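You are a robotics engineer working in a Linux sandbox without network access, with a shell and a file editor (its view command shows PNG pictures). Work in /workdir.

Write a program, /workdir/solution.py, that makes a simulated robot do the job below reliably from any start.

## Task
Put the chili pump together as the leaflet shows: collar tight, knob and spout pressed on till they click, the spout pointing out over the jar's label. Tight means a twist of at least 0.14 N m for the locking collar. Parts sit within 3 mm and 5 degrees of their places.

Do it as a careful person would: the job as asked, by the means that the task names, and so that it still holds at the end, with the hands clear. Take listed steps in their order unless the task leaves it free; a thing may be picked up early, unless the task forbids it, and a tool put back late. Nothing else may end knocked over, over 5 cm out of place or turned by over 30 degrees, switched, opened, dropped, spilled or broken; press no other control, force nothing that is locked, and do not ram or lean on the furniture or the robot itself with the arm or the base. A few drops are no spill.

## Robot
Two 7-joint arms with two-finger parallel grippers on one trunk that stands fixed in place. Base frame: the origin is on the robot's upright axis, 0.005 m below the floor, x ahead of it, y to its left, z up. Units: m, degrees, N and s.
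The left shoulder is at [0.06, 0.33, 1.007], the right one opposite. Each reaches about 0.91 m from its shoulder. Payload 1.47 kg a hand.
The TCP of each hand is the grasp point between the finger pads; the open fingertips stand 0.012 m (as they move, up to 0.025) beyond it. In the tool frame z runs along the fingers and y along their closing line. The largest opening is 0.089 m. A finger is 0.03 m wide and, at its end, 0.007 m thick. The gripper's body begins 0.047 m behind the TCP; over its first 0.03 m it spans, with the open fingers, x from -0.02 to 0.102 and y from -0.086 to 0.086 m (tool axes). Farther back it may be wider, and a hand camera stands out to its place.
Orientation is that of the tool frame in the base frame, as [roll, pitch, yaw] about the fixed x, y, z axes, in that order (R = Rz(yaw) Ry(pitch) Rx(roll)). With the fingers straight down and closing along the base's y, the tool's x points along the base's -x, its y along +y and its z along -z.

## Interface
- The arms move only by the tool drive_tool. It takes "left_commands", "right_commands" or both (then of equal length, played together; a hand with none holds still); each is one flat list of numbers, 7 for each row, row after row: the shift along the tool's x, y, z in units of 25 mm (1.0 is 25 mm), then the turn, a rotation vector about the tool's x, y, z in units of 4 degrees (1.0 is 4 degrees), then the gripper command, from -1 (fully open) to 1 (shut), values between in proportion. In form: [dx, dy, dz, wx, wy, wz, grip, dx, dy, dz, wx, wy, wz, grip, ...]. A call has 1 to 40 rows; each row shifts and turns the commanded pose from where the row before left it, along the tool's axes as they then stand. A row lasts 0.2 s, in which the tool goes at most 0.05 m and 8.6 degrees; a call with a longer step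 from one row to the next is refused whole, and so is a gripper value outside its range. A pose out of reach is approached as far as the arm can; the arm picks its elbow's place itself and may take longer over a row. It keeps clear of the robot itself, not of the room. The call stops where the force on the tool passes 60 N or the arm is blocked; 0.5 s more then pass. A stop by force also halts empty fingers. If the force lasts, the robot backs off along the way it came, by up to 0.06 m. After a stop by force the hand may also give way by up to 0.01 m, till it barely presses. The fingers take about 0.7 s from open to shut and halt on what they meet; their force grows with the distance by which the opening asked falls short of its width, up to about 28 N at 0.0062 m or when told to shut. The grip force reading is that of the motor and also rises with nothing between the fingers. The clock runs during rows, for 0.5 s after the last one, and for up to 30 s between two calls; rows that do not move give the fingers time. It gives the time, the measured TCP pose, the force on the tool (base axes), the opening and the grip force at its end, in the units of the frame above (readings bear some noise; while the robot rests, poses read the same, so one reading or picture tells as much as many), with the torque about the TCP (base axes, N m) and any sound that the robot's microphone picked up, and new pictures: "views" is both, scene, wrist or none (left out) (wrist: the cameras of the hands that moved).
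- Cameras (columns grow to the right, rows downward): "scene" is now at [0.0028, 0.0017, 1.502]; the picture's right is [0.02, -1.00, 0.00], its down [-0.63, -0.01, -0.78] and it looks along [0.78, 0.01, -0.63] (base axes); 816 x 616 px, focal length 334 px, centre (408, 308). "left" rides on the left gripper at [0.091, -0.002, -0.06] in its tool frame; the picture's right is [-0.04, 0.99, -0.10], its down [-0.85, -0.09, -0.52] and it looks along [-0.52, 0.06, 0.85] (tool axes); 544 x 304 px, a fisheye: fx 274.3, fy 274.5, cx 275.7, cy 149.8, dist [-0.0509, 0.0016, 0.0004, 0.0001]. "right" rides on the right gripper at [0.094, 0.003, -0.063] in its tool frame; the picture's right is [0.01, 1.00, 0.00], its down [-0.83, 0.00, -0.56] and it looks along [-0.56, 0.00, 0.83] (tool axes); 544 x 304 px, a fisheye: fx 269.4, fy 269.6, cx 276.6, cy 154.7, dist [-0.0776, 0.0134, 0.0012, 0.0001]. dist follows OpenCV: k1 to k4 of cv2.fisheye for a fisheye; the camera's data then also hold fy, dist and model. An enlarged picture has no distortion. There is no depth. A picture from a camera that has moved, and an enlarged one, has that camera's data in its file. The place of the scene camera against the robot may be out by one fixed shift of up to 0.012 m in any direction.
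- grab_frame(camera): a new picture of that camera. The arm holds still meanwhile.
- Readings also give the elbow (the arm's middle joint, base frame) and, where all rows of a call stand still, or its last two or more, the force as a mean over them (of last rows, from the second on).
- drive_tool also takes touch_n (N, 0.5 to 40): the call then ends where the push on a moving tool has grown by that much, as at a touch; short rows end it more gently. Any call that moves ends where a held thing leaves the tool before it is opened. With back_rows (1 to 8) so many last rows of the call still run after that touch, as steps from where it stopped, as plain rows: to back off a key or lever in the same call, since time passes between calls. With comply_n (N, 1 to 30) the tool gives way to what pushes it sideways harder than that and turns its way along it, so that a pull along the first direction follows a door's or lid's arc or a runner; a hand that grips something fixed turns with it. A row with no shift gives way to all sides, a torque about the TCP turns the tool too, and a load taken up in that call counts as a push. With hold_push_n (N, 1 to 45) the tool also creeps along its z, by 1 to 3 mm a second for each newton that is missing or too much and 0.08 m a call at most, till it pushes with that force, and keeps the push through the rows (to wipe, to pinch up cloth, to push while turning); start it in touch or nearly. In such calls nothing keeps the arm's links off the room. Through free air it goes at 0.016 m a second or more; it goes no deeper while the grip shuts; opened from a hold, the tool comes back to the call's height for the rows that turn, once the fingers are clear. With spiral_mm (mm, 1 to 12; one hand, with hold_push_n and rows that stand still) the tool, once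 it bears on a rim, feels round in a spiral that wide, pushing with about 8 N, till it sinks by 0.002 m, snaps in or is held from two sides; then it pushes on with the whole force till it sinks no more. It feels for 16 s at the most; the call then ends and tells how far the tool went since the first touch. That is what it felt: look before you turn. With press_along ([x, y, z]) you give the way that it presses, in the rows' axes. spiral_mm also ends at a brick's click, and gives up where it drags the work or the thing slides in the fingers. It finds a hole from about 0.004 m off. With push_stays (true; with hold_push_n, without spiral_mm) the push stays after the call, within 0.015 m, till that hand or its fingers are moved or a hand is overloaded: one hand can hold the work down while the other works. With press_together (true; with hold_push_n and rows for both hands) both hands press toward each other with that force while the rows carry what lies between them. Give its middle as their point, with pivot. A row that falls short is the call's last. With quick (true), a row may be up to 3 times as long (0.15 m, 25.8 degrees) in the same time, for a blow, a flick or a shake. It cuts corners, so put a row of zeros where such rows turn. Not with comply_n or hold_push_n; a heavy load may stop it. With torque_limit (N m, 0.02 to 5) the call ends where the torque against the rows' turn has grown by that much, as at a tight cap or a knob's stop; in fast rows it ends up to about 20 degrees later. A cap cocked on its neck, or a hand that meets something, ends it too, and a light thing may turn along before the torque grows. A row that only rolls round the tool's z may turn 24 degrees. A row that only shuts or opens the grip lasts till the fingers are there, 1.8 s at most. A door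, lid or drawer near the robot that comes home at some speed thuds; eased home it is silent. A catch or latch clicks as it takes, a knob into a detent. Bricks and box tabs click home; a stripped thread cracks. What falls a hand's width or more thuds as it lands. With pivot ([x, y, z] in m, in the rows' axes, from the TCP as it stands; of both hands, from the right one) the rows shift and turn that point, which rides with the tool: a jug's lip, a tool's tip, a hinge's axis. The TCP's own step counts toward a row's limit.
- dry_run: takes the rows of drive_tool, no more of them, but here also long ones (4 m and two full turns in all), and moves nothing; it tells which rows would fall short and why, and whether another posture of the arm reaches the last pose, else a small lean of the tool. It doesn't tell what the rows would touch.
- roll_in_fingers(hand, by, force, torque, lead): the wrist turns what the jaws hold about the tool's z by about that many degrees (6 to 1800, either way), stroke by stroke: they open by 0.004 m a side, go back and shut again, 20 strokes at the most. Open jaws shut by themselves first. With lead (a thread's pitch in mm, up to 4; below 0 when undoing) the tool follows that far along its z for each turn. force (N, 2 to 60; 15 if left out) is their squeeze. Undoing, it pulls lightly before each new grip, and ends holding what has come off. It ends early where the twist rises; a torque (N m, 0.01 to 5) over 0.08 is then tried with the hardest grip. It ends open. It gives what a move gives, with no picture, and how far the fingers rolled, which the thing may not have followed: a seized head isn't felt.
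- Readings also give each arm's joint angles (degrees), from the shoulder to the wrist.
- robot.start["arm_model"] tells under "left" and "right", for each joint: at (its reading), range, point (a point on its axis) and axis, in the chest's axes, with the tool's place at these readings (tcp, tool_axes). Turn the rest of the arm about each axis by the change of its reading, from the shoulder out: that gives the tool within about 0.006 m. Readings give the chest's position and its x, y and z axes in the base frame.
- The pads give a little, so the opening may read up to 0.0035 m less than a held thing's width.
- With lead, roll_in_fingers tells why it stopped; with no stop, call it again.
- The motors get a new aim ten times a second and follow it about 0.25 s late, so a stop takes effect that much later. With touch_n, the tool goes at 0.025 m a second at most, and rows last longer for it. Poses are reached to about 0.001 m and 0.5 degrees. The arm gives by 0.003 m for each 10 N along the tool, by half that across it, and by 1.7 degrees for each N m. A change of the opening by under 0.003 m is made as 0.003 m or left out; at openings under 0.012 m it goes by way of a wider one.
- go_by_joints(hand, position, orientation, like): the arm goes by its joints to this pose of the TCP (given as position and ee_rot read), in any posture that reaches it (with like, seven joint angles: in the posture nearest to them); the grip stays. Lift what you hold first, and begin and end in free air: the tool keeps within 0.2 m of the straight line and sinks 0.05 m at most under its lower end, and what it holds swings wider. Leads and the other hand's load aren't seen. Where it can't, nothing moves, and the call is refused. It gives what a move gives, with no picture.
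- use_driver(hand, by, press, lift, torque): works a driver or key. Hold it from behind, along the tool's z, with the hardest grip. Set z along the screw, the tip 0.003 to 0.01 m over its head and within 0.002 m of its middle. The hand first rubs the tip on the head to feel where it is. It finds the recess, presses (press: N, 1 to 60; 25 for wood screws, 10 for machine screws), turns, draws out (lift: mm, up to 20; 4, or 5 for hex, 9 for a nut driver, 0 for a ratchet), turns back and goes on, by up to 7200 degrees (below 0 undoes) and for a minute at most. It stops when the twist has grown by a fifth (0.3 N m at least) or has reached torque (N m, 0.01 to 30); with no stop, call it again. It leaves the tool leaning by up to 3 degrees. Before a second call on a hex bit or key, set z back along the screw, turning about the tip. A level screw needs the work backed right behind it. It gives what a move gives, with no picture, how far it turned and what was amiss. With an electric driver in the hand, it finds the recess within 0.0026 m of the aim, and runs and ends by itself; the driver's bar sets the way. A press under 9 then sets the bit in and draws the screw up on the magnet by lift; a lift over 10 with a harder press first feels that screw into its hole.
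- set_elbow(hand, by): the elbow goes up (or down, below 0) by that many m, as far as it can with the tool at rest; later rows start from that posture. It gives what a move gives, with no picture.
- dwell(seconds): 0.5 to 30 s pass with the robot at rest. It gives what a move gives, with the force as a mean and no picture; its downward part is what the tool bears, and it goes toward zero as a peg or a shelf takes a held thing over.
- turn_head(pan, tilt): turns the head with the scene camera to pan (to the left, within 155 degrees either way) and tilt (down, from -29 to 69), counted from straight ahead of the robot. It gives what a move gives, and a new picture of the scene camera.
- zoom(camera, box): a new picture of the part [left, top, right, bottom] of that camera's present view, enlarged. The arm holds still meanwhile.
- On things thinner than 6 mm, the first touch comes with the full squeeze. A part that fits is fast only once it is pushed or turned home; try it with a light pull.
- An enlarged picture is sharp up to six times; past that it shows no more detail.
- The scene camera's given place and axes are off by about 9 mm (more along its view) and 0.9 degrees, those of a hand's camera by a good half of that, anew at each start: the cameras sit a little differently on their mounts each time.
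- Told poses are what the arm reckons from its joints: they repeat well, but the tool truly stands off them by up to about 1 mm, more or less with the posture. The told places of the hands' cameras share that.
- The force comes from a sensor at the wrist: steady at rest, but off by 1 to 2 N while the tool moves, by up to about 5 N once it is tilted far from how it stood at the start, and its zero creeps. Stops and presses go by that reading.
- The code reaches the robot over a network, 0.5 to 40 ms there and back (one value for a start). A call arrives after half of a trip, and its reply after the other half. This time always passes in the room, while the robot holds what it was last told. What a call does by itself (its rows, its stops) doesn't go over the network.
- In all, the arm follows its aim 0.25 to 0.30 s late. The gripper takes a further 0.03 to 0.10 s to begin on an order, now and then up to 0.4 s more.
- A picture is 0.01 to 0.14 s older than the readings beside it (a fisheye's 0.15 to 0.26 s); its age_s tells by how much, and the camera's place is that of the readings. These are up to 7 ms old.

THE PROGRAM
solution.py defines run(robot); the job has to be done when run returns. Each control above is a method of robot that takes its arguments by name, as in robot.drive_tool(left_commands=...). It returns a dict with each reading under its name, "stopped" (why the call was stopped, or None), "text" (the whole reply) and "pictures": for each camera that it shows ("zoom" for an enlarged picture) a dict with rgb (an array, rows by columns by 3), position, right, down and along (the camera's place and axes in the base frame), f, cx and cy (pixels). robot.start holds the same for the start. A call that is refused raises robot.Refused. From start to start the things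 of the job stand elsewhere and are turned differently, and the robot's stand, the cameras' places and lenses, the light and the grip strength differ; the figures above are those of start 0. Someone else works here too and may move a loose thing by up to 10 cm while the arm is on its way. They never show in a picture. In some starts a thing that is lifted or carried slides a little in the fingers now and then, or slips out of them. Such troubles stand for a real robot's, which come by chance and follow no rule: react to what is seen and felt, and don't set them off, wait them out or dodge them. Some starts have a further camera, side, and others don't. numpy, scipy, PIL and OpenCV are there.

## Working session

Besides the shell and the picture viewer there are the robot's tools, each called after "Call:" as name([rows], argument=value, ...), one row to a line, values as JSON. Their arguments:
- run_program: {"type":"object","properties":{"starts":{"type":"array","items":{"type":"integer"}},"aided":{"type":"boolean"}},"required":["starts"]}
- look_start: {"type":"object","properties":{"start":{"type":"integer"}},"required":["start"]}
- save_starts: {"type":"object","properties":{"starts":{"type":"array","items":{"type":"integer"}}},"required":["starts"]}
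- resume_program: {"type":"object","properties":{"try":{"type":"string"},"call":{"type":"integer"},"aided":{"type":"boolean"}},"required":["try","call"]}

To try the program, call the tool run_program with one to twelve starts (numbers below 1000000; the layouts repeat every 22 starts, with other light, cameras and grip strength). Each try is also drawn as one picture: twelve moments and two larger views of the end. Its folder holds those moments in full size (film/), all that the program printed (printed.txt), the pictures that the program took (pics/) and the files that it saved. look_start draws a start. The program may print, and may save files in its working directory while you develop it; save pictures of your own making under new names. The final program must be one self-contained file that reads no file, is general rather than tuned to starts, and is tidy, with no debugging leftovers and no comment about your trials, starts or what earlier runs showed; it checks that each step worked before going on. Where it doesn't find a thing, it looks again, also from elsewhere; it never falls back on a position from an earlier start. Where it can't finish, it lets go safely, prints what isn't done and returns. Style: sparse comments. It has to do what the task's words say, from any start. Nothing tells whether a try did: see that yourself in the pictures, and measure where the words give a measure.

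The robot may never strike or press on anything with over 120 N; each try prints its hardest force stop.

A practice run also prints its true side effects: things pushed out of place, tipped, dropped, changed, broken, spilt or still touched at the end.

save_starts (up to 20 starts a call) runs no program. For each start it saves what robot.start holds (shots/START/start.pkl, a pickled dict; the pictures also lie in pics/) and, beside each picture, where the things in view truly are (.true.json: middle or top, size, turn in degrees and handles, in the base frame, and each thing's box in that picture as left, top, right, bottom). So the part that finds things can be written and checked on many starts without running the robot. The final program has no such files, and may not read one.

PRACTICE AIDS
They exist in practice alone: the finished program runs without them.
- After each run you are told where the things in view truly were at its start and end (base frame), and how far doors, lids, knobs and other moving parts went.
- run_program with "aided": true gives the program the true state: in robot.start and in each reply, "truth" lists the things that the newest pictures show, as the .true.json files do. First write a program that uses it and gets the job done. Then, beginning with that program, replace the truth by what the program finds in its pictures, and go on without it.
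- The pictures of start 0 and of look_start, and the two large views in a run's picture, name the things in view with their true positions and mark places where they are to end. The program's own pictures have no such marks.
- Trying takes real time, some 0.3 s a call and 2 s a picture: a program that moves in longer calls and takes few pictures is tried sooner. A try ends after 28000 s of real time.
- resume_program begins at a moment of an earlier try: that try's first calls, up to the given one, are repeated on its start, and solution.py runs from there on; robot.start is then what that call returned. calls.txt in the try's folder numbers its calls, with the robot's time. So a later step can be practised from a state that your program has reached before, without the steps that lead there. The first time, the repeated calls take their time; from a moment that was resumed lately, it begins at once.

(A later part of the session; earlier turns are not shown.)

```bash
cd /workdir; cat src/d_search.py src/e_arm.py src/f_world.py
```

```text
# ---------------------------------------------------------------- searching pictures

def edge_maps(view, spread):
    """For eight directions, stacked: how near each pixel is to an edge of that direction."""
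    image = view.blurred(max(0.8, round(spread / 4, 1)))
    dx, dy = cv2.Sobel(image, -1, 1, 0), cv2.Sobel(image, -1, 0, 1)
    xx, yy, xy = (dx * dx).sum(-1), (dy * dy).sum(-1), (dx * dy).sum(-1)
    size, direction = np.sqrt(xx + yy), 0.5 * np.arctan2(2 * xy, xx - yy)
    floor = max(2.5 * np.percentile(size, 35), 8)
    thin = cv2.Canny(dx.astype(np.int16), dy.astype(np.int16), 0.5 * floor, floor, L2gradient=True) > 0
    strength = thin * size ** 2 / (size ** 2 + floor ** 2)
    maps = []
    for k in range(8):
        near = (strength * (np.abs(np.cos(direction - k * np.pi / 8)) > 0.945)).astype(np.float32)
        for i in range(int(np.ceil(spread))):
            near = np.maximum(near, cv2.dilate(near, None) * np.float32(1 - 0.6 / spread))
        maps.append(near)
    return np.vstack([np.pad((maps[k] - 0.4 * maps[k - 4])[1:-1, 1:-1], 1) for k in range(8)])


def match(view, maps, thing, moves):
    """How well the thing's outline meets edges after each of these shifts."""
    if len(moves) > 20000:
        return np.concatenate([match(view, maps, thing, half) for half in np.array_split(moves, 2)])
    _, points, _, normals, _ = view.trace(thing)
    if len(points) < 12:
        return np.zeros(len(moves))
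    some = slice(None, None, 1 + len(points) // 110)
    layer = np.round(np.arctan2(normals[some, 1], normals[some, 0]) / np.pi * 8) % 8 * view.size[1]
    axes = view.camera.pose[:3, :3] * [view.f, view.f, 1]
    x, y, z = (np.add.outer(a, b, dtype=np.float32)
               for a, b in zip((moves @ axes).T, ((points[some] - view.camera.at) @ axes).T))
    rows = np.clip(y / z + np.float32(view.centre[1]), 0, int(view.size[1]) - 1) + layer.astype(np.float32)
    return cv2.remap(maps, x / z + np.float32(view.centre[0]), rows, cv2.INTER_NEAREST).mean(1)


def best_shift(pairs, span, step):
    """The one shift that best lays each thing's outline on the edges in its view."""
    moves = np.array(list(itertools.product(np.arange(-span, span + step / 2, step), repeat=3)))
    total = 0
    for view, thing in pairs:
        spread = np.clip(1.5 * step * view.f / norm(thing.at - view.camera.at), 2, 20)
        total += match(view, edge_maps(view, spread), thing, moves)
    return moves[np.argmax(total)]


def resting(shape, T):
    """The turned shape with its middle over the origin and its lowest point at height zero."""
    return shift(*-apply(T, shape.middle)[:2], -apply(T, shape.points)[:, 2].min()) @ T


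def search_step(shape):
    return 0.002 + 0.035 * shape.radius


def search(view, name, tilts, spots, count=8):
    """The likeliest poses of a thing that rests at one of the spots, tilted in one of these ways."""
    if not len(spots):
        return []
    shape, step = SHAPES[name], search_step(SHAPES[name])
    scale = view.f / np.median(view.project(spots)[1])
    maps = edge_maps(view, np.clip(1.1 * step * scale, 2, 14))
    busy = cv2.blur(maps.reshape(8, -1, view.size[0]).max(0), (int(1.5 * shape.radius * scale) + 1,) * 2)
    spots = spots[view.sample(busy, view.project(spots + 0.4 * shape.radius * UP)[0]) > 0.15]
    groups = np.unique(np.floor(spots[:, :2] * scale / view.f / 0.2), axis=0, return_inverse=True)[1].ravel()
    found = []
    for tilt in tilts:
        is_round = name in ROUND and abs(tilt[2, 2]) > 0.99
        turns = 1 if is_round else 2 * round(0.55 * np.pi * shape.radius / step)
        for yaw in np.linspace(0, 360, turns, endpoint=False)[:turns // 2 if name == 'jar' else None]:
            stance = resting(shape, turn('z', yaw) @ tilt)
            for near in (spots[groups == group] for group in np.unique(groups)):
                scores = match(view, maps, Thing(name, shape, shift(*near.mean(0)) @ stance), near - near.mean(0))
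                for _ in range(4 if is_round else 1):
                    best = scores.argmax()
                    found.append((scores[best], shift(*near[best]) @ stance))
                    scores = scores * (norm(near - near[best]) > 0.012)
    kept = []
    for score, T in sorted(found, key=lambda item: -item[0])[:40 * count]:
        if len(kept) < count and score > 0.1 and all(gap(name, T, other) > 3 * step for other in kept):
            kept.append(T)
    return kept


def gap(name, A, B):
    """How far the ends of a thing lie apart in two poses."""
    ends = np.array([(0, 0, 1), (0, 0, -1)] + ([] if name in ROUND else [(0, 1, 0), (0, -1, 0)]))
    ends = SHAPES[name].middle * (UP if name in ROUND else 1) + 0.8 * SHAPES[name].radius * ends
    return norm(apply(A, ends) - apply(B, ends)).max()


def colours(view, white):
    """Masks of the blue, the red and the dark pixels."""
    r, g, b = (cv2.blur(view.rgb, (3, 3)) / white + 0.05).transpose(2, 0, 1)
    blue, red = b > 1.4 * r, r > 1.7 * g
    return {'blue': blue, 'red': red, 'dark': (np.maximum(r, b) < 0.75) & ~red}


# ---------------------------------------------------------------- arms

OPEN = 0.089
ARM_RADIUS = 0.09
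REST = np.array([0.28, 0, 0.14])  # where an idle hand waits, from its shoulder
DOWN = turn('x', 180)


class Gripper:
    """The gripper at one opening. Its housing is to keep more distance from things than its fingers."""

    def __init__(self, width):
        self.shape, half, tip = Shape(1), width / 2, fingertip(width)
        for s in (-1, 1):
            self.shape.block((-0.015, 0.015), (s * half, s * (half + 0.007)), (tip - 0.045, tip))
            self.shape.block((-0.009, 0.009), (s * half, s * (half + 0.014)), (tip - 0.045, tip - 0.009))
        fingers = self.shape.skin(0.0076)
        for s in (-1, 1):
            self.shape.block((-0.017, 0.017), (s * (half + 0.004), s * (half + 0.028)), (-0.05, tip - 0.042))
        self.shape.block((-0.012, 0.012), (-half - 0.042, half + 0.042), (-0.085, -0.045))
        self.shape.block((-0.024, 0.024), (-0.055, 0.055), (-0.08, -0.047))
        self.shape.block((-0.06, 0.038), (-0.052, 0.052), (-0.15, -0.078))
        self.shape.rod((0, 0, -0.15), (0, 0, -0.29), 0.046, False)
        self.screen = copy.copy(self.shape)
        self.shape.block((0.078, 0.114), (-0.022, 0.022), (-0.088, -0.048))
        self.shape.rod((0.095, 0, -0.085), (0.04, 0, -0.135), 0.015, False)
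        housing = self.shape.skin(0.022)
        self.points = np.vstack([fingers, housing[housing[:, 2] < tip - 0.0455]])
        self.corners = self.shape.skin(0.15)


@functools.lru_cache(None)
def gripper(millimetres):
    return Gripper(millimetres / 1000)


class Arm:
    """What an arm can reach with its elbow up, reckoned from the robot's own model of it."""

    def __init__(self, name, start):
        model = start['arm_model'][name]
        chest = pose(np.transpose(start['chest axes']), start['chest position'])
        points, axes = np.array(model['point']), unit(model['axis'])
        along = unit(model['tcp'] - points[6])
        self.name, self.shoulder = name, apply(chest, points[1])
        self.chest, self.points, self.axes = chest, points, axes
        self.angles, self.ranges = np.array(model['at']), np.array(model['range'])
        self.twists = [shift(*p) @ np.pad(np.cross(np.eye(3), a), (0, 1)) @ shift(*-p) for p, a in zip(points, axes)]
        self.tcp = pose(np.transpose(model['tool_axes']), model['tcp'])
        self.upper, self.fore = norm(points[3] - points[1]), norm(points[4] - points[3])
        self.length, self.crank = (model['tcp'] - points[4]) @ along, norm(np.cross(points[6] - points[4], along))
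        self.kink = np.arcsin(norm(np.cross(axes[4], unit(points[4] - points[3]))))
        self.roll_sign = np.sign(axes[6] @ along)
        side = np.sign(self.shoulder[1])
        self.rest = shift(*self.shoulder + REST) @ turn('z', side * 140) @ DOWN

    def posture(self, tools):
        """For tool poses: elbow, wrist, stretch (1 is straight), and the last three joints' angles."""
        along = tools[..., :3, 2]
        hub = tools[..., :3, 3] - self.length * along - self.shoulder
        forearm = unit(hub) - 0.4 * UP
        for _ in range(4):
            outward = unit(forearm - along * (forearm * along).sum(-1, keepdims=True))
            wrist = hub - self.crank * outward
            span, line, level = norm(wrist)[..., None], unit(wrist), unit(np.cross(UP, wrist))
            rise = np.cross(line, level)
            part = np.clip((span ** 2 + self.upper ** 2 - self.fore ** 2) / (2 * span), -self.upper, self.upper)
            height = np.sqrt(self.upper ** 2 - part ** 2)
            dip = np.arctan2(height, span - part) + self.kink
            forearm = line * np.cos(dip) - rise * np.sin(dip)
        roll = np.degrees(np.arctan2(-(tools[..., :3, 1] * outward).sum(-1), (tools[..., :3, 0] * outward).sum(-1)))
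        return (self.shoulder + line * part + rise * height, self.shoulder + wrist, span[..., 0] / (self.upper + self.fore),
                angle(np.cross(forearm, along), level), angle(forearm, along), roll)

    def strain(self, tools, slack=0):
        """A cost for each tool pose, infinite where it is out of reach. Slack (0 to 1) uses up the margins."""
        _, _, stretch, twist, bend, roll = self.posture(tools)
        excesses = [(stretch - 0.92) / 0.07, (0.5 - stretch) / 0.12, twist / 150, (twist - 125) / 25, (35 - bend) / 25,
                    (roll / 190) ** 2, angle(tools[..., :3, 2], -UP) / 55]
        fine = ((0.35 - 0.15 * min(slack, 0.5) < stretch) & (stretch < 0.982 + 0.012 * slack)
                & (bend > 12 - 5 * slack) & (bend < 135 + 10 * slack) & (np.abs(roll) < 157 + 11 * slack))
        return np.where(fine, (np.maximum(excesses, 0) ** 2).sum(0), np.inf)

    def leeway(self, angles):
        """How far the joints are from the nearest end of a range."""
        return np.minimum(angles - self.ranges[:, 0], self.ranges[:, 1] - angles).min(-1)

    def chain(self, angles):
        """For rows of joint angles: the arm's spine, its Jacobian and the tool's pose."""
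        frames = [np.tile(self.chest, (len(angles), 1, 1))]
        for twist, change in zip(self.twists, np.radians(angles - self.angles).T[..., None, None]):
            frames.append(frames[-1] @ (np.eye(4) + np.sin(change) * twist + (1 - np.cos(change)) * twist @ twist))
        joints = np.stack([apply(T, [point])[:, 0] for T, point in zip(frames, self.points)], 1)
        axes = np.stack([T[:, :3, :3] @ axis for T, axis in zip(frames, self.axes)], 1)
        tools, spine = frames[-1] @ self.tcp, joints[:, [1, 2, 3, 4, 4, 6]]
        spine[:, [1, 3]] += (axes * (axes * (joints[:, [3]] - joints)).sum(-1, keepdims=True))[:, [2, 4]]
        return spine, np.dstack([np.cross(axes, tools[:, None, :3, 3] - joints), axes]).transpose(0, 2, 1), tools

    def follow(self, angles, tool):
        """The joint angles after a small move of the tool: the robot changes them as little as it can."""
        _, jacobians, tools = self.chain(angles)
        errors = np.c_[tool[:3, 3] - tools[:, :3, 3], rotvec(tool[:3, :3] @ inv(tools[:, :3, :3]))]
        return angles + np.degrees(np.linalg.pinv(jacobians, 0.003) @ errors[..., None])[..., 0]

    def swings(self, angles, count=5):
        """Joint angles with the elbow swung round step by step, to either side, while the tool stays."""
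        _, jacobians, (tool,) = self.chain(angles[None])
        steps, ways = [np.array([angles, angles])], np.linalg.svd(jacobians)[2][:, -1] * [[1], [-1]]
        for _ in range(count):
            idle = np.linalg.svd(self.chain(steps[-1])[1])[2][:, -1]
            ways = idle * np.sign((idle * ways).sum(1, keepdims=True))
            steps.append(self.follow(self.follow(steps[-1] + 20 * ways, tool), tool))
        return np.array(steps)

    def links(self, angles):
        """The upper arm and the forearm at these joint angles."""
        spine, shape = self.chain(angles[None])[0][0], Shape(1)
        for a, b, radius in zip(spine, spine[1:], (0.09, 0.07, 0.07, 0.07)):
            shape.rod(a + 0.05 * unit(a - b), b + 0.05 * unit(b - a), radius, False)
        return Thing(self.name + ' arm', shape, np.eye(4))


# ---------------------------------------------------------------- what is where

class Trouble(Exception):
    pass


class NoWay(Trouble):
    pass


def make(name, T):
    return Thing(name, SHAPES[name], T)


def inside(outline, points):
    """How far points lie inside a convex outline, seen from above."""
    return -(points[..., :2] @ outline[:, :2].T + outline[:, 2]).max(-1)


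class World:
    def __init__(self):
        self.things = {}
        self.fitted = []  # the parts that sit in their places
        self.table, self.walls = None, np.array([(0, 1, -0.53), (0, -1, -0.53)])

    @property
    def level(self):
        return self.things['board'].at[2] if 'board' in self.things else 0

    def set_table(self, corners):
        """Every edge of the table but the front one may have a wall along it."""
        self.table = ConvexHull(corners).equations
        self.walls = self.table[self.table[:, 2] < 0]

    def besides(self, *names):
        return [thing for thing in self.things.values() if thing.name not in names]

    def tall(self, *names):
        return [thing for thing in self.besides(*names) if thing.middle[2] + thing.shape.radius > self.level + 0.13]

    def seat(self, name):
        return self.things['jar' if name == 'body' else 'body'].pose @ SEATS[name]

    def reseat(self):
        """The jar and the fitted parts go by where the body was seen."""
        for name in self.fitted[1:]:
            self.things[name] = make(name, self.seat(name))
        if self.fitted:
            self.things['jar'] = make('jar', self.things['body'].pose @ inv(SEATS['body']))

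    def misfit(self, name):
        """How the part stands against its place: sideways, too high, tilted, turned."""
        T = inv(self.seat(name)) @ self.things[name].pose
        probe = UP * (PLATE_UNDER if name == 'body' else 0.005)
        away = apply(T, probe) - probe
        return norm(away[:2]), away[2], angle(T[:3, 2], UP), 0 if name in ROUND else heading(T[:3, 0])

    def entered(self, name):
        sideways, high, tilt, yaw = self.misfit(name)
        if name == 'body':
            return sideways < 0.02 and -0.006 < high < 0.03 and abs(yaw) < 30
        return sideways < 0.006 and -0.006 < high < ENTRY[name] - 0.003 and tilt < 20

    def rise(self, name):
        """How far above its place a part has to be brought before it is lowered."""
        return self.misfit(name)[1] + 0.004 if self.entered(name) else ENTRY[name] + 0.016

    def clearance(self, points, things):
        flat = points.reshape(-1, 3)
        free = np.minimum(np.minimum(flat[:, 2] - self.level, inside(self.walls, flat)), 0.05)
        for thing in things:
            near = norm(flat - thing.middle) < thing.shape.radius + 0.05
            free[near] = np.minimum(free[near], thing.distance(flat[near]))
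        return free.reshape(points.shape[:-1])

    def hand_clearance(self, tools, points, things):
        margin = np.clip((-points[:, 2] - 0.02) / 6, 0, 0.015)
        return (self.clearance(apply(tools, points), things) - margin).min(-1)

    def forearm_clear(self, arm, tools, things):
        elbow, wrist = arm.posture(tools)[:2]
        points = np.vstack([wrist + share * (elbow - wrist) - 0.03 * UP for share in (0, 0.15, 0.3, 0.45)])
        clear = inside(self.walls, points) > ARM_RADIUS + 0.01
        for thing in things:
            near = norm(points - thing.middle) < thing.shape.radius + 0.055
            clear[near] &= thing.distance(points[near]) > 0.055
        return clear.reshape(4, -1).all(0)

    def ground(self, centre, radius, step):
        """A grid of spots on the table and on the board."""
        ticks = np.arange(-radius, radius, step)
        spots = np.stack(np.meshgrid(centre[0] + ticks, centre[1] + ticks, [self.level]), -1).reshape(-1, 3)
        spots = spots[inside(self.table, spots) > -0.02]
        spots[:, 2] += BOARD_TOP * (self.past_board(spots) < 0)
        return spots

    def rest_on_table(self, name):
        """A part that lies on the table or the board tells their height better than a look from afar."""
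        part, board = self.things[name], self.things['board']
        points = part.point(part.shape.points)
        high = (points[:, 2] - self.level - BOARD_TOP * (self.past_board(points) < -0.004)).min()
        if abs(high) < 0.007:
            board.pose = shift(z=high) @ board.pose

    def past_board(self, spots):
        return (np.abs(apply(inv(self.things['board'].pose), spots)[:, :2]) - BOARD_HALF).max(1)

    def free_spots(self, name):
        """Flat spots with room for a part, and how much room is to spare at each."""
        footprint = {'body': 0.06, 'spout': 0.052}.get(name, 0.024)
        spots = self.ground(self.things['board'].at, 0.5, 0.015)
        room = np.minimum(inside(self.table, spots) - 0.03, 3 * (np.abs(self.past_board(spots)) - footprint) + footprint)
        for thing, height in itertools.product(self.besides(name, 'board'), (0.01, 0.11)):
            room = np.minimum(room, thing.distance(spots + height * UP) - 0.035 * (name == 'body'))
        for radius, _, x, y in BOARD_PEGS:
            room = np.minimum(room, norm(spots - self.things['board'].point((x, y, BOARD_TOP))) - radius)
        room -= footprint
        return spots[room > 0.015], room[room > 0.015]

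    def handy_spots(self, name, arms):
        """A few free spots near both arms, with a cost for being crowded or close to the table's edge."""
        spots, room = self.free_spots(name)
        distances = np.array([norm((spots - arm.shoulder)[:, :2]) for arm in arms])
        crowding = 3 * np.maximum(0.045 - room, 0) + np.maximum(0.16 - inside(self.table, spots), 0)
        wish, chosen = 0.6 * distances.max(0) + 0.4 * distances.min(0) + crowding, []
        while len(chosen) < 8 and np.isfinite(wish).any():
            chosen.append(wish.argmin())
            wish[norm(spots - spots[chosen[-1]]) < 0.07] = np.inf
        return spots[chosen], 10 * crowding[chosen]
```

```bash
cd /workdir; cat src/g_plan.py src/h_rig.py
```

```text
# ---------------------------------------------------------------- choosing grasps and ways

SPARE = 0.012  # the fingers open this much wider than a part
STANDOFF, LIFT = 0.06, 0.035


class Grasps:
    """Tool poses in a part's frame, with the width that each grips and a cost."""

    def __init__(self, rows):
        self.poses, self.widths, self.costs = (np.array(column) for column in zip(*rows))

    def __getitem__(self, kept):
        return Grasps(zip(self.poses[kept], self.widths[kept], self.costs[kept]))

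    def cheapest(self, cost, count):
        """So many of the cheapest grasps for each direction of the hand."""
        directions = np.unique(self.poses[:, :3, :3].round(3) + 0, axis=0, return_inverse=True)[1].ravel()
        order = np.argsort(cost)[:max(1, np.isfinite(cost).sum())]
        return self[np.concatenate([order[directions[order] == k][:count] for k in np.unique(directions)])]

    def free(self):
        return Grasps(zip(self.poses, self.widths, 0 * self.costs))


def pinches(handle, width, half_length, depths, azimuths, extra=lambda azimuth: 0):
    """The ways to pinch a cylinder that lies along the handle's z."""
    line = np.outer(np.linspace(-half_length, half_length, 15), UP)
    for tilt, aside, depth in itertools.product(range(-140, 141, 10), (-0.008, -0.004, 0, 0.004, 0.008), depths):
        pad = turn('y', tilt) @ DOWN @ shift(aside, 0, depth)
        x, _, z = apply(inv(pad), line).T
        covered = np.mean((np.abs(x) < 0.0135) & (z < -0.001) & (z > -0.04))
        cost = 3 * (1 - covered) ** 2 + 15 * abs(aside) + 0.3 * (1 - depth / max(depths))
        for azimuth in azimuths:
            yield handle @ turn('z', azimuth) @ pad @ shift(z=-fingertip(width)), width, cost + extra(azimuth)


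def opened(width):
    return gripper(round((width + SPARE) * 1000))


@functools.lru_cache(None)
def grasps_of(name):
    shallow = (0.003, 0.0055, 0.008)
    if name == 'body':  # it swings in the fingers unless they close along its long side
        rows = pinches(shift(0, BARREL_Y, 0.143), 0.032, 0.019, (0.012, 0.02), range(0, 360, 20),
                       lambda azimuth: 7 * abs(np.sin(np.radians(azimuth))))
    elif name == 'spout':
        tube = pose(rotation(swing(UP, SPOUT_PATH[6] - SPOUT_PATH[5])), SPOUT_PATH[5:7].mean(0))
        rows = [*pinches(shift(z=0.012), 0.022, 0.008, (0.001, *shallow), np.add.outer((0, 180), (-30, -15, 0, 15, 30, 90)).ravel()),
                *pinches(tube, 0.010, 0.012, (0.003,), (0, 180), lambda azimuth: 3)]
    else:
        height, width, half_length, depths = {'plunger': (0.088, 0.008, 0.012, (0.004, 0.008, 0.014)),
                                              'collar': (0.011, 0.044, 0.008, shallow),
                                              'knob': (0.011, 0.036, 0.007, shallow)}[name]
        rows = pinches(shift(z=height), width, half_length, depths, [0])
    return Grasps([row for row in rows if SHAPES[name].distance(apply(row[0], opened(row[1]).points)).min() > 0.003])


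def twins(name, T):
    """The poses that look the same as this one."""
    if name not in ROUND:
        return T[None]
    start = heading(T[2]) if abs(T[2, 2]) < 0.9 else 0
    return T @ spins(start + np.arange(0, 360, 15))


class Options:
    """Tool poses and costs: a row for each pose of a part, a column for each grasp. The costs are hopeful till checked."""

    def __init__(self, tools, cost, widths):
        self.tools, self.cost, self.widths = tools, cost, widths
        self.checked = np.zeros(cost.shape, bool)

    def joined(self, other):
        return Options(np.vstack([self.tools, other.tools]), np.vstack([self.cost, other.cost]), self.widths)


class Choice:
    def __init__(self, cost=np.inf, arm=None, tools=(), width=None):
        self.cost, self.arm, self.tools, self.width = cost, arm, tools, width


def best_of(choices, complaint):
    best = min(choices, key=lambda choice: choice.cost)
    if not best.arm:
        raise Trouble(complaint)
    return best


class Planner:
    def __init__(self, world, arms):
        self.world, self.arms = world, arms
        self.tried = []  # tool poses already used on this part: a second try is better made another way

    def options(self, arm, name, poses, grasps, rise=LIFT, extra=0, slack=0):
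        """Grasps of a part in several poses, with room to rise from there. Slack uses up the margins."""
        tools = poses[:, None] @ grasps.poses
        cost = np.where(tools[..., 2, 2] < -0.25 + 0.15 * slack, grasps.costs + np.reshape(extra, (-1, 1)), np.inf)
        for move, ease, weight in ((lambda T: T, 0, 0.6), (lambda T: shift(z=rise) @ T, 0.2, 0.4), (backed, 0.4, 0.01)):
            left = np.isfinite(cost)
            cost[left] += weight * arm.strain(move(tools[left]), ease + 0.5 * slack)
        cost[left] += np.where(self.world.forearm_clear(arm, tools[left], self.world.tall(name)), 0, np.inf)
        for tool in self.tried:
            cost[left] += (norm(tools[left][:, :3] - tool[:3]).max(1) < 0.35) * (norm(tools[left][:, :3, 3] - tool[:3, 3]) < 0.015)
        for width in np.unique(grasps.widths):
            left = np.isfinite(cost) & (grasps.widths == width)
            free = self.world.hand_clearance(closing(tools[left], width), opened(width).corners, self.world.besides(name))
            cost[left] += np.where(free > 0.001 - 0.004 * slack, np.maximum(1 - free / 0.004, 0) ** 2, np.inf)
        return Options(tools, cost, grasps.widths)

    def tightness(self, name, tool, width, slack=0):
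        """A cost for how close the opened hand comes to things on its way in."""
        way = np.array([backed(tool, distance) for distance in (0, 0.012, 0.03, STANDOFF)])
        free = self.world.hand_clearance(way, opened(width).points, self.world.besides(name))
        if free.min() < 0.001 - 0.004 * slack:
            return np.inf
        return 1.5 * max(1 - free[1:].min() / 0.01, 0) ** 2 + 2 * max(1 - free[0] / 0.0025, 0)

    def choose(self, arm, name, *stages, slack=0):
        """The grasp that is cheapest over all the stages, with its tool pose in each. Only the leaders are checked."""
        for _ in range(300):
            totals = sum(stage.cost.min(0) for stage in stages)
            leaders = [column for column in np.argsort(totals)[:6] if np.isfinite(totals[column])]
            cells = [(stage, (stage.cost[:, column].argmin(), column)) for column in leaders for stage in stages]
            if not leaders:
                break
            if all(stage.checked[cell] for stage, cell in cells[:len(stages)]):
                tools = [stage.tools[cell] for stage, cell in cells[:len(stages)]]
                return Choice(totals[leaders[0]], arm, tools, stages[0].widths[leaders[0]])
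            for stage, cell in cells:
                if not stage.checked[cell]:
                    stage.cost[cell] += self.tightness(name, stage.tools[cell], stage.widths[cell[1]], slack)
                    stage.checked[cell] = True
        return Choice()

    def at_pump(self, arm, name, grasps, slack=0):
        return self.options(arm, name, twins(name, self.world.seat(name)), grasps, self.world.rise(name), 0, slack)

    def settled(self, name, options):
        """The options' costs, after a check of them all."""
        for width in np.unique(options.widths):
            left = np.isfinite(options.cost) & (options.widths == width)
            free = [self.world.hand_clearance(some, opened(width).points, self.world.besides(name))
                    for some in np.array_split(options.tools[left], 1 + left.sum() // 300)]
            options.cost[left] += np.where(np.concatenate(free) > 0.0015, 0, np.inf)
        return options.cost

    def stopovers(self, name):
        """Poses in which the part may be let go on the table, and what it costs to bring it from there to the pump."""
        shape, grasps = SHAPES[name], grasps_of(name)
        spots, crowding = self.world.handy_spots(name, self.arms)
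        places = np.array([shift(*spot) @ spins(range(0, 360, 15)) for spot in spots])
        if name == 'spout':  # stood on its tube a little past upright, it tips over to its other side
            stands = {side * 99: {side * 99: 0, side * 160: 2, side * 169: 3} for side in (1, -1)}
        elif name in ROUND and self.world.things[name].pose[2, 2] < 0.7:
            stands = {a: {a + tip: abs(a) / 30 + abs(tip) / 5 for tip in (0, -9, 9)} for a in (0, 90, -90)}
        else:
            stands = {0: {0: 0}}
        stances = np.array([resting(shape, turn('y', a)) for a in stands])
        low = np.array([apply(stances @ closing(grasp, width), opened(width).corners)[..., 2].min(1).max()
                        for grasp, width in zip(grasps.poses, grasps.widths)])
        useless = np.isinf(np.min([self.at_pump(arm, name, grasps).cost for arm in self.arms], axis=(0, 1)))
        grasps = grasps.cheapest(np.where(low > 0.002, grasps.costs + useless, np.inf), 2)
        poses = (places @ stances[:, None, None]).reshape(-1, 4, 4)
        looks = poses[:, :3, 2 * (name in ROUND):].reshape(len(poses), -1)
        alike = norm(looks[:, None] - looks) < 0.002
        releases = [(k, resting(shape, turn('y', a)), extra) for k, stand in enumerate(stands.values()) for a, extra in stand.items()]
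        stops = shift(z=0.003) @ np.array([places @ T for _, T, _ in releases]).reshape(-1, 4, 4)
        picks = [self.settled(name, self.options(arm, name, poses, grasps)) for arm in self.arms]
        drops = [self.options(arm, name, stops, grasps.free()).cost for arm in self.arms]
        ends = [self.settled(name, self.at_pump(arm, name, grasps.free())).min(0) for arm in self.arms]
        for _ in range(4):
            onward = np.min([pick + end for pick, end in zip(picks, ends)], axis=(0, 2))
            onward = np.where(alike, onward, np.inf).min(1).reshape(len(stands), *places.shape[:2])
            onward = np.minimum(onward + 2, (onward + np.roll(onward, 1, -1) + np.roll(onward, -1, -1)) / 3)
            costs = np.ravel([onward[k] + 1.5 + extra + (1 + extra) * crowding[:, None] for k, _, extra in releases])
            ends = [np.minimum(end, (drop + costs[:, None]).min(0)) for end, drop in zip(ends, drops)]
        return stops[np.isfinite(costs)], costs[np.isfinite(costs)]

    def route(self, name, holds, picks, slack=0):
        """The best way to the pump with one of these grasps or, if that is awkward, to a stopover."""
        ends = {arm: self.at_pump(arm, name, grasps, slack) for arm, grasps in holds.items()}
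        choices = [self.choose(arm, name, *picks[arm], ends[arm], slack=slack) for arm in holds]
        if min(choice.cost for choice in choices) > (9 if name == 'spout' else 4) + 4 * slack:
            poses, costs = self.stopovers(name)
            for arm, grasps in holds.items():
                stops = ends[arm].joined(self.options(arm, name, poses, grasps, LIFT, costs, slack))
                choices.append(self.choose(arm, name, *picks[arm], stops, slack=slack))
        return best_of(choices, f'no hand can bring the {name} to the pump')

    def pick(self, name):
        """How to take a part so that it can be brought on its way."""
        self.world.rest_on_table(name)
        part, grasps, holds, picks = self.world.things[name], grasps_of(name), {}, {}
        for arm in self.arms:
            cost = self.options(arm, name, twins(name, part.pose), grasps).cost.min(0)
            if name == 'body':
                cost += arm.strain(lifted(part) @ grasps.poses)
            kept = grasps.cheapest(cost, 8)
            holds[arm], picks[arm] = kept.free(), [self.options(arm, name, twins(name, part.pose), kept)]
        return self.route(name, holds, picks)

    def place(self, load):
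        """The tool pose at which to set the held part down, and whether that is on the pump."""
        grasp = turn('z', -90 - heading(load.grasp[:3, 1])) @ load.grasp if load.name in ROUND else load.grasp
        tool, = self.route(load.name, {load.arm: Grasps([(grasp, load.width, 0)])}, {load.arm: []}, 1).tools
        return tool, norm((tool @ inv(load.grasp) - self.world.seat(load.name))[:3, 3]) < 0.001

    def lay_aside(self, load):
        """The tool pose at which to lay the held part on a free spot nearby."""
        spots, _ = self.world.free_spots(load.name)
        spots = spots[np.argsort(norm(spots - self.world.things[load.name].at))[:60:6]]
        poses = np.array([shift(*spot) @ resting(SHAPES[load.name], spin @ tilt)
                          for spot in spots for tilt in rests(load.name, True) for spin in spins(range(0, 360, 20))])
        options = self.options(load.arm, load.name, poses, Grasps([(load.grasp, load.width, 0)]), slack=1)
        return best_of([self.choose(load.arm, load.name, options, slack=1)], f'there is no room for the {load.name}').tools[0]

    def elbow_room(self, arm, angles, tools):
        """Postures to pass through first, so that the arm then follows the tools within its ranges and clear of the walls."""
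        track = [arm.swings(angles).reshape(-1, 7)]
        for tool in tools[::2]:
            track.append(arm.follow(track[-1], tool))
        spines = arm.chain(np.vstack(track))[0].reshape(len(track), -1, 2, 6, 3)
        track = np.reshape(track, (len(track), -1, 2, 7))
        rooms, leeways = inside(self.world.walls, spines).min(-1) - ARM_RADIUS, arm.leeway(track)
        fine = (rooms > min(rooms[0, 0, 0] - 0.003, 0)) & (leeways > -8)
        possible = np.logical_and.accumulate(fine[0] & (leeways[0] >= min(leeways[0, 0, 0], 7))) & fine.all(0)
        excesses = [norm(spines[-1, :, :, 2] - arm.posture(tools[-1])[0]) / 0.14, np.abs(track[-1, :, :, 2]) / 60, (15 - leeways[-1]) / 6]
        cost = (0.3 * np.arange(len(possible))[:, None] + (np.maximum(excesses, 0) ** 2).sum(0)
                + (np.maximum(0.05 - rooms, 0) ** 2).mean(0) / 0.02 ** 2)
        steps, side = np.unravel_index(np.where(possible, cost, np.inf).argmin(), cost.shape)
        return track[0, 1:steps + 1, side] if possible.any() else None

    def routes(self, arm, a, b, laden):
        """Key coordinates from a to b, the best first. A load is carried low; an empty hand keeps well over things."""
        low, span = min(a[2], b[2]), norm((b - a)[:2])
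        wanted = 0.04 if laden else max(min(max(a[2], b[2]), self.world.level + 0.3) - low, 0)
        share, spin, found = abs((b[2] > a[2]) - min(0.15 / (span + 1e-6), 0.5)), wrap(b[6] - a[6]), []
        for lap, lift, hop, pull, lean, sag in itertools.product((0, 1), (wanted, 0, 0.08, 0.13, 0.2, 0.28), (0, 0.035, 0.09),
                                                                 (0, 0.06, 0.13, 0.22), (1, 0), {False, laden}):
            keys = np.array([a, a, b, b])
            keys[2:, 6] = a[6] + spin - 360 * lap * np.sign(spin)
            outward = keys[1:3, :2] - arm.shoulder[:2]
            keys[1:3, :2] -= pull * unit(outward) * (norm(outward)[:, None] > 0.4)
            keys[1:3, 2] = np.maximum(keys[1:3, 2] + hop, low + lift)
            keys[1:3, 3:6] *= lean
            keys = np.insert(keys, 2, keys[1] + share * (keys[2] - keys[1]), 0)
            keys[2, 2] = keys[1:4, 2].min() if sag else keys[2, 2]
            height = (keys[2, 2] if laden else keys[1:4, 2].min()) - low
            detour = (2 + 4 * laden) * pull + 0.36 * lap + 0.2 * (1 - lean) + 1.2 * abs(height - wanted)
            found.append((norm(np.diff(keys[:, :3], axis=0)).sum() + detour, keys))
        return [keys for _, keys in sorted(found, key=lambda route: route[0])]

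    def way(self, arm, angles, start, goal, points, things, upright, laden):
        """Postures to begin with, and tool poses from start to goal that keep the points, which ride with the tool, clear."""
        world = self.world
        ends = world.hand_clearance(np.array([start, goal]), points, things) - 0.003
        routes = self.routes(arm, coordinates(start, upright), coordinates(goal, upright), laden)
        for care, keys in itertools.product((1, 0.4), routes):
            tools = traced(keys, upright)
            fine = np.isfinite(arm.strain(tools, 1)) & world.forearm_clear(arm, tools, things)
            first = fine.argmax()
            if first < 30 / care and fine[first:].all() and arm.posture(tools[first])[5] * arm.roll_sign * angles[6] > -120 ** 2:
                some = tools[::3]
                wanted = np.min([end + 0.15 * care * norm(some[:, :3, 3] - T[:3, 3]) for end, T in zip(ends, (start, goal))], 0)
                if all((world.hand_clearance(some[k::4], points, things) > np.minimum(wanted[k::4], 0.022 * care)).all() for k in range(4)):
                    postures = self.elbow_room(arm, angles, tools)
                    if postures is not None:
                        return postures, tools
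        raise NoWay('there is no clear way')


def backed(tools, distance=STANDOFF):
    return tools @ shift(z=-distance)


def closing(tools, width):
    """Where the opened hand would reach as far as the fingertips do once they are closed on the part."""
    return tools @ shift(z=fingertip(width) - fingertip(width + SPARE))


def lifted(part):
    """The part's pose when just picked up. The body is also stood upright, about its lowest point."""
    if part.name != 'body':
        return shift(z=LIFT) @ part.pose
    points = part.point(part.shape.points)
    low = points[points[:, 2] < points[:, 2].min() + 0.004].mean(0)
    T = shift(*low) @ pose(rotation(swing(part.pose[:3, 2], UP))) @ shift(*-low) @ part.pose
    return shift(z=LIFT + points[:, 2].min() - apply(T, part.shape.points)[:, 2].min()) @ T


def coordinates(tool, upright):
    """Place, lean and spin of a tool pose; upright is the tool's turn when there is neither lean nor spin."""
    R = tool[:3, :3] @ upright[:3, :3].T
    lean = swing(UP, R[:, 2])
    return np.r_[tool[:3, 3], lean, heading(rotation(-lean) @ R[:, 0])]


def traced(keys, upright):
    """Tool poses along the key coordinates, about 5 mm or 1.5 degrees apart."""
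    rows = [keys[0]]
    for a, b in zip(keys, keys[1:]):
        change = b - a
        steps = max(norm(change[:3]) / 0.005, (np.degrees(norm(change[3:6])) + abs(change[6])) / 1.5)
        rows += list(np.linspace(a, b, int(np.ceil(steps)) + 1)[1:])
    rows = np.array(rows)
    tools = spins(rows[:, 6]) @ upright
    tools[:, :3, :3], tools[:, :3, 3] = rotation(rows[:, 3:6]) @ tools[:, :3, :3], rows[:, :3]
    return tools


# ---------------------------------------------------------------- talking to the robot

def camera_pose(picture):
    left, _, right = np.linalg.svd(np.transpose([picture['right'], picture['down'], picture['along']]))
    return pose(left @ right, picture['position'])


def straight(start, goal, length=0.005, degrees=2):
    change = offset(goal, start)
    steps = int(max(norm(change[:3]) / length, np.degrees(norm(change[3:])) / degrees)) + 1
    return [nudged(start, change * k / steps) for k in range(steps + 1)]


class Rig:
    def __init__(self, robot):
        self.robot, self.state = robot, dict(robot.start)
        self.arms = [Arm(name, robot.start) for name in ('left', 'right')]
        self.grips = {arm: -1.0 for arm in self.arms}
        self.lenses = {name: robot.start['pictures'][name] for name in ('scene', 'left', 'right')}
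        self.mounts = {arm.name: inv(self.tool(arm)) @ camera_pose(self.lenses[arm.name]) for arm in self.arms}
        self.corrections = {name: np.eye(4) for name in self.lenses}
        self.clicked = False

    def call(self, control, **arguments):
        try:
            reply = getattr(self.robot, control)(**arguments)
        except self.robot.Refused as refusal:
            raise Trouble(f'{control} was refused: {refusal}')
        self.state.update(reply)
        self.clicked |= bool(re.search('heard.*(click|snap)', reply['text']))
        return reply

    def reading(self, arm, what):
        return np.array(self.state[f'{arm.name}_{what}'])

    def tool(self, arm):
        return pose(Rotation.from_euler('xyz', self.reading(arm, 'ee_rot'), degrees=True).as_matrix(),
                    self.reading(arm, 'position'))

    def width(self, arm):
        return float(self.reading(arm, 'gripper_width'))

    def pads(self, arm):
        return self.tool(arm) @ shift(z=fingertip(self.width(arm)) - 0.012)

    def gripper(self, arm):
        return gripper(round(self.width(arm) * 1000))

    def links(self, arm):
        return arm.links(self.reading(arm, 'joint angles'))

    def rows(self, arm, steps, **options):
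        """Plays steps (shift, then rotation vector, in the tool's axes); tells why it stopped, if it did."""
        rows = [[*step[:3] / 0.025, *np.degrees(step[3:]) / 4, self.grips[arm]] for step in steps]
        for first in range(0, len(rows), 40):
            commands = {f'{arm.name}_commands': np.ravel(rows[first:first + 40]).tolist()}
            stopped = self.call('drive_tool', **commands, **options)['stopped']
            if stopped:
                return stopped

    def drive(self, arm, tools, **options):
        steps = [offset(inv(a) @ b, np.eye(4)) for a, b in zip(tools, tools[1:])]
        return self.rows(arm, [*steps, np.zeros(6)], **options)

    def swing_elbow(self, arm, postures):
        position, orientation = self.reading(arm, 'position').tolist(), self.reading(arm, 'ee_rot').tolist()
        for angles in postures:
            self.call('go_by_joints', hand=arm.name, position=position, orientation=orientation, like=angles.tolist())

    def move(self, arm, goal):
        stopped = self.drive(arm, straight(self.tool(arm), goal, 0.012, 5))
        if stopped or norm(self.tool(arm)[:3, 3] - goal[:3, 3]) > 0.006:
            raise Trouble(stopped or 'the hand fell short')

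    def creep(self, arm, goal, force, pace=0.003):
        """Goes slowly toward the goal till something resists with that force; tells the distance left."""
        left = np.inf
        for _ in range(6):
            stopped = self.drive(arm, straight(self.tool(arm), goal, pace), touch_n=force)
            before, left = left, norm(self.tool(arm)[:3, 3] - goal[:3, 3])
            if not stopped or before - left < 0.001:
                break
        return left

    def push(self, arm, force, steps=np.zeros((6, 6)), **options):
        """Plays steps while bearing down."""
        return self.rows(arm, steps, hold_push_n=force, press_along=(-self.tool(arm)[2, :3]).tolist(), **options)

    def torque(self, arm, centre):
        """The twist on the hand about the upright through a point."""
        return (self.reading(arm, 'torque') + np.cross(self.tool(arm)[:3, 3] - centre, self.reading(arm, 'force')))[2]

    def twist(self, arm, centre, degrees, force=0, **options):
        """Turns the hand about the upright through a point; tells whether it was stopped."""
        tool, count = self.tool(arm), int(abs(degrees) / 7) + 1
        steps = [np.r_[0, 0, 0, np.radians(degrees / count) * tool[2, :3]]] * count + [np.zeros(6)] * 2
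        options['pivot'] = apply(inv(tool), centre).tolist()
        return self.push(arm, force, steps, **options) if force else self.rows(arm, steps, **options)

    def grip(self, arm, width):
        self.grips[arm] = float(np.clip(1 - 2 * width / OPEN, -1, 1))
        self.rows(arm, np.zeros((2, 6)))

    def turn_head(self, point):
        toward = point - self.lenses['scene']['position']
        reply = self.call('turn_head', pan=float(heading(toward)), tilt=float(min(angle(toward, UP) - 90, 69)))
        self.lenses['scene'] = reply['pictures']['scene']

    def camera(self, name):
        for arm in self.arms:
            if arm.name == name:
                return self.tool(arm) @ self.mounts[name] @ self.corrections[name]
        return camera_pose(self.lenses[name]) @ self.corrections[name]

    def view(self, name, picture):
        camera = Thing(name, None, camera_pose(picture) @ self.corrections[name], (0.00007,) * 3 + (0.035,) * 3)
        view = View(picture, camera)
        for arm in self.arms:
            view.screens += [Thing('gripper', self.gripper(arm).screen, self.tool(arm)), self.links(arm)]
        return view

    def overview(self):
        return self.view('scene', self.call('grab_frame', camera='scene')['pictures']['scene'])

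    def zoom(self, name, point, radius):
        """An enlarged view around a point, or None if that camera does not face it."""
        lens, local = self.lenses[name], apply(inv(self.camera(name)), point)
        if local[2] < 0.02:
            return None
        size = np.array(lens['rgb'].shape[1::-1])
        half = max(radius / local[2], 50 / lens['f']) * (np.ones(2) if 'dist' in lens else size / size[1])
        flat = local[:2] / local[2] + half * np.array([(0, 0), (-1, -1), (1, -1), (1, 1), (-1, 1)])
        if 'dist' in lens:
            flat = cv2.fisheye.distortPoints(flat[None], np.eye(3), np.array(lens['dist'], float))[0]
        middle, *corners = flat * [lens['f'], lens.get('fy', lens['f'])] + [lens['cx'], lens['cy']]
        low, high = np.sort(corners, axis=0)[1:3]
        span = np.minimum(high - low, size)
        if (np.abs(middle - size / 2) > size / 2 + span / 4).any():
            return None
        low = np.clip(low, 0, size - span)
        return self.view(name, self.call('zoom', camera=name, box=np.r_[low, low + span].round(1).tolist())['pictures']['zoom'])

    def shoot(self, point, radius):
        return [view for view in (self.zoom(name, point, radius) for name in self.lenses) if view]
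```

```bash
cd /workdir; cat src/i_eyes.py
```

```text
# ---------------------------------------------------------------- finding things

SURE, LIKELY = 0.58, 0.45  # shares of a thing's edges that must show
CLOSING_IN = (0.0055, 0.003, 0.0015, 0.0008, 0.0005)
LETTERS = np.array(list(itertools.product(np.linspace(-0.032, 0.032, 33), [-0.0705], np.linspace(0.067, 0.081, 4))))


def rests(name, usual):
    """The ways in which a thing may be tilted as it lies."""
    if usual:
        return ON_ITS_SIDE if name == 'spout' else [np.eye(4)]
    if name in ROUND:
        return [turn('y', a) for a in ((25, 75, 90, 105) if name == 'plunger' else (22, 90, 160, 180))]
    if name == 'spout':
        return [np.eye(4)] + [turn('y', b) @ turn('z', a) for a in (-20, 20) for b in (-115, -80, 80, 115)]
    if name == 'body':
        return [turn(axis, s * a) for axis in 'xy' for s in (-1, 1) for a in (20, 42, 62, 82, 103, 125, 148)]
    return []


def doubt_of(name):
    return (0.006, 0.006, 0.004, *(10 if name in ORDER else 0.3,) * 2, 8)


def trial(thing, views, others, reaches):
    """Fits a guess without keeping any change to the cameras; tells how well it shows."""
    stands = [view.camera.pose for view in views]
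    fit([thing], views, reaches, others)
    score = agreement(thing, views, others)
    for view, stand in zip(views, stands):
        view.camera.pose = stand
    return score


class Eyes:
    def __init__(self, rig, world):
        self.rig, self.world = rig, world
        self.whites = {}

    def calibrate_hand(self, arm):
        """Finds how a hand's camera truly sits, from how it sees its own fingers."""
        rig, views = self.rig, []
        for width, sides in ((0.02, [0]), (0.055, [-1, 1]), (OPEN, [-1, 1])):
            rig.grip(arm, width)
            width, tool = rig.width(arm), rig.tool(arm)
            for side in sides:
                view = rig.zoom(arm.name, apply(tool, (0, side * (width / 2 + 0.004), fingertip(width) - 0.016)), 0.034)
                if view:
                    view.marks, view.screens = [Thing('fingers', finger_outline(width), np.eye(4))], []
                    views.append(view)
        camera = Thing(arm.name, None, rig.mounts[arm.name], (0.006,) * 3 + (0.6,) * 3)
        for view in views:
            view.camera = camera
        camera.pose = shift(*-best_shift([(view, view.marks[0]) for view in views], 0.02, 0.00125)) @ camera.pose
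        fit([], views, (0.0015, 0.001, 0.0006, 0.0004, 0.0003))
        if np.mean([agreement(view.marks[0], [view]) for view in views]) < LIKELY:
            return False
        rig.corrections[arm.name] = inv(rig.mounts[arm.name]) @ camera.pose
        return True

    def find_board(self):
        """The blue board's known size also tells how high the table is."""
        view = self.rig.overview()
        width, height = view.size
        white = np.median(view.rgb[height // 4:height // 2, width // 3:2 * width // 3].reshape(-1, 3), axis=0)
        blue = cv2.morphologyEx(colours(view, white)['blue'].astype(np.uint8), cv2.MORPH_OPEN, np.ones((3, 3)))
        _, labels, stats, _ = cv2.connectedComponentsWithStats(blue)
        for label in 1 + np.argsort(-stats[1:, cv2.CC_STAT_AREA])[:8]:
            flat = view.on_level(np.argwhere(labels == label)[:, ::-1], view.camera.at[2] - 1) - view.camera.at
            centre, sides, yaw = cv2.minAreaRect(flat[:, :2].astype(np.float32))
            toward = np.r_[centre, -1] * 2 * BOARD_HALF[0] / max(*sides, 1e-6)
            if 0.55 * max(sides) < min(sides) < 0.9 * max(sides) and 0.6 < norm(toward) < 1.4:
                views = [self.rig.zoom('scene', view.camera.at + toward, 0.2)]
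                T = shift(*view.camera.at + toward - BOARD_TOP * UP) @ turn('z', yaw + 90 * (sides[1] > sides[0]))
                boards = [Thing('board', SHAPES['board'], T @ spin, (0.03, 0.03, 0.03, 0.1, 0.1, 8)) for spin in spins((0, 180))]
                scores = [trial(board, views, (), (0.015, 0.008, 0.004, 0.002, 0.001)) for board in boards]
                if max(scores) > LIKELY:
                    self.world.things['board'] = boards[np.argmax(scores)]
                    return True
        return False

    def find_table(self):
        """The table begins at the strongest straight edge before the board, and goes on as far as its plain colour."""
        world, view, board = self.world, self.rig.overview(), self.world.things['board']
        spots = np.stack(np.meshgrid(np.arange(0.2, 1.2, 0.004), np.arange(-1.1, 1.1, 0.004), [board.at[2]]), -1)[:, :, 0]
        pixels = view.project(spots)[0]
        above, seen = view.sample(view.blurred(1.2), pixels), view.holds(pixels)
        for screen in view.screens:
            seen[seen] = ~screen.hides(spots[seen], view.camera.at, 0.01)
        near, edges = seen & (norm(spots - board.at) < 0.5), []
        brightening = np.gradient(above.sum(-1), axis=1)[near]
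        for axes in spins(np.arange(-40, 40, 0.5))[:, :2, :2]:
            steps, depths = np.histogram((spots[near] - board.at)[:, :2] @ axes[:, 0], 50, (-0.45, -0.05), weights=brightening)
            edges.append((steps.max(), board.at[:2] + depths[steps.argmax() + 1] * axes[:, 0], axes))
        _, origin, axes = max(edges, key=lambda edge: edge[0])
        depth, side = np.moveaxis((spots[..., :2] - origin) @ axes, -1, 0)
        rough = cv2.morphologyEx(above, cv2.MORPH_GRADIENT, np.ones((3, 3))).max(-1)
        plain = seen & (depth > 0) & (rough < 3 + 2 * np.percentile(rough[near & (depth > 0)], 30))
        count, labels = cv2.connectedComponents(cv2.morphologyEx(plain.astype(np.uint8), cv2.MORPH_OPEN, np.ones((5, 5))))
        top = labels == 1 + np.bincount(labels[near], minlength=2)[1:].argmax()
        colour = above[top].mean(0)
        for patch in (labels == label for label in range(1, count)):
            if patch.sum() > 400 and depth[patch].min() < 0.05 and angle(above[patch].mean(0), colour) < 3:
                top |= patch
        top |= norm(spots - board.at) < 0.35
        world.set_table([origin + axes @ (d, s) for d in (0, depth[top].max()) for s in (side[top].min(), side[top].max())])

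    def match_cameras(self):
        """Brings the head's camera into line with those of the hands, by what all three see."""
        rig, world = self.rig, self.world
        board, things = world.things['board'], world.besides('leaflet')
        views = rig.shoot((board.at + world.things.get('jar', board).middle) / 2, 0.26)
        scene, *hands = views
        error = best_shift([(view, board) for view in hands], 0.056, 0.004) if len(things) == 1 else np.zeros(3)
        for item in [*things, scene.camera]:
            item.pose, item.doubt = shift(*error) @ item.pose, (0.02,) * 3 + doubt_of(item.name)[3:]
        scene.camera.doubt = (0.012,) * 3 + (2,) * 3
        for view, arm in zip(hands, rig.arms):
            view.camera.doubt, view.camera.hinge = (X[0],) * 3 + (X[1],) * 3, rig.pads(arm)
        for t in things: t.doubt=(0.02,)*3+(X[2],X[2],8) if t.pose[2,2]>.999 else t.doubt; t.pose=levelled(t.pose) if t.pose[2,2]>.999 else t.pose
        fit(things, views, (0.008, 0.005, 0.003, 0.002, 0.0015, 0.001))
        if agreement(board, hands, things) < 0.35:
            return False
        for view in views[:X[3]]:
            rig.corrections[view.camera.name] = rig.corrections[view.camera.name] @ inv(rig.camera(view.camera.name)) @ view.camera.pose
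        self.find_table()
        for view in views:
            pixels = view.project(view.visible(world.ground(board.at, 0.5, 0.02), things))[0]
            self.whites[view.camera.name] = np.median(view.sample(view.rgb, pixels), axis=0)
        return True

    def tint(self, thing, views):
        """How far the knob is red and the collar dark where they are thought to be."""
        colour = {'knob': 'red', 'collar': 'dark'}.get(thing.name)
        if not colour:
            return 1
        points = thing.point(thing.shape.middle + 0.6 * (thing.shape.points - thing.shape.middle))
        seen = []
        for view in views:
            pixels = view.project(view.visible(points, self.world.besides(thing.name)))[0]
            seen += list(view.sample(colours(view, self.whites.get(view.camera.name, 128))[colour].astype(np.float32), pixels))
        return min(1, 2 * np.sum(seen) / (len(seen) + 1))

    def score(self, thing, views):
        others = self.world.besides(thing.name)
        score = trial(thing, views, others, search_step(thing.shape) * np.array([1.5, 1, 0.5, 0.25]))
        solid = [other for other in others if other.name in ('jar', 'body', 'board', 'leaflet', *self.world.fitted)]
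        sunk = -self.world.clearance(thing.point(thing.shape.points), solid).min()
        return score * self.tint(thing, views) * np.clip(1.5 - sunk / 0.012, 0, 1)

    def best_guess(self, name, views, tilts, centre, radius, height=None):
        world, best = self.world, (0, None)
        spots = world.ground(centre, radius, search_step(SHAPES[name]))
        if height is not None:
            spots[:, 2] = height
        for view in views:
            lift = 0.4 * SHAPES[name].radius * UP
            for T in search(view, name, tilts, view.visible(spots + lift, world.besides(name, 'board')) - lift):
                thing = Thing(name, SHAPES[name], T, doubt_of(name))
                best = max(best, (self.score(thing, views), thing), key=lambda guess: guess[0])
            if best[0] > SURE:
                break
        return best

    def close_views(self, thing):
        return self.rig.shoot(thing.middle, max(0.05, 1.15 * thing.shape.radius))

    def check(self, thing):
        """Takes a fresh, close look at a thing and refines its pose; tells how well it shows."""
        views, others = self.close_views(thing), self.world.besides(thing.name)
        thing.doubt, thing.hinge = doubt_of(thing.name), None
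        fit([thing], views, CLOSING_IN, others)
        score = agreement(thing, views, others)
        if thing.name in ('collar', 'knob') and thing.middle[2] < self.world.level + 0.15:
            over = make(thing.name, thing.pose @ shift(z=2 * thing.shape.halves[0, 2]) @ DOWN)
            if sum(view.support(over, others) - view.support(thing, others) for view in views) @ (-0.5, 1) > 0:
                thing.pose = over.pose  # only the holes tell which way up it lies
        if angle(thing.pose[:3, 2], UP) < 2:
            thing.pose = shift(*thing.middle) @ pose(levelled(thing.pose)[:3, :3]) @ shift(*-thing.shape.middle)
        return score * self.tint(thing, views)

    def confirm(self, name):
        """Whether a thing is still where it was last seen."""
        thing = copy.copy(self.world.things.get(name))
        if thing and self.check(thing) > SURE:
            self.world.things[name] = thing
            return True
        return False

    def gauge(self, name):
        """Finds how deep a part sits in its place: it may have slid in the fingers as it was pushed."""
        world = self.world
        poses = [world.things[name].pose] + [shift(z=high) @ world.seat(name) for high in np.arange(0, ENTRY[name], 0.005)]
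        guesses = [Thing(name, SHAPES[name], T, doubt_of(name)) for T in poses]
        views = self.rig.shoot(guesses[-1].middle, 0.085)
        world.things[name] = max(guesses, key=lambda guess: trial(guess, views, world.besides(), CLOSING_IN))

    def compare(self, part, height):
        """Judges a part and what it goes into in the same pictures; gives them if the latter shows well."""
        world = self.world
        base = copy.copy(world.things['jar' if part.name == 'body' else 'body'])
        base.doubt, base.hinge = doubt_of('jar'), None
        views = self.rig.shoot(apply(world.seat(part.name), UP * height), 0.14 if part.name == 'body' else 0.085)
        fit([part, base], views, CLOSING_IN, world.besides(base.name, part.name))
        if agreement(base, views, world.besides()) > LIKELY:
            world.things[base.name] = base
            world.reseat()
            return views

    def seek(self, name, centre, radius, usual, height=None):
        """Searches fresh pictures around a point; gives the score and the best guess."""
        score, thing = self.best_guess(name, self.rig.shoot(centre, radius), rests(name, usual), centre, 1.4 * radius, height)
        return (self.check(thing), thing) if score > 0.35 else (0, None)

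    def read_label(self):
        """Turns the jar's frame so that its -y side is the lettered one; tells whether that could be seen."""
        jar, votes = self.world.things['jar'], 0
        for view, side in itertools.product(self.close_views(jar), (1, -1)):
            points = view.visible(jar.point(LETTERS * [1, side, 1]), self.world.besides())
            if len(points) > len(LETTERS) / 2:
                a, b = (view.sample(view.blurred(1.2), view.project(points + step * jar.pose[:3, 0])[0]) for step in (-0.002, 0.002))
                stripes = np.median(np.abs(a - b)[:, 1] / (a + b)[:, 1])
                facing = unit(view.camera.at - points.mean(0)) @ jar.pose[:3, 1] * -side
                votes += side * max(facing - 0.15, 0) * min(stripes / 0.014 - 1, 2)
        if votes < 0:
            jar.pose = jar.pose @ turn('z', 180)
        return abs(votes) > 0.15
```

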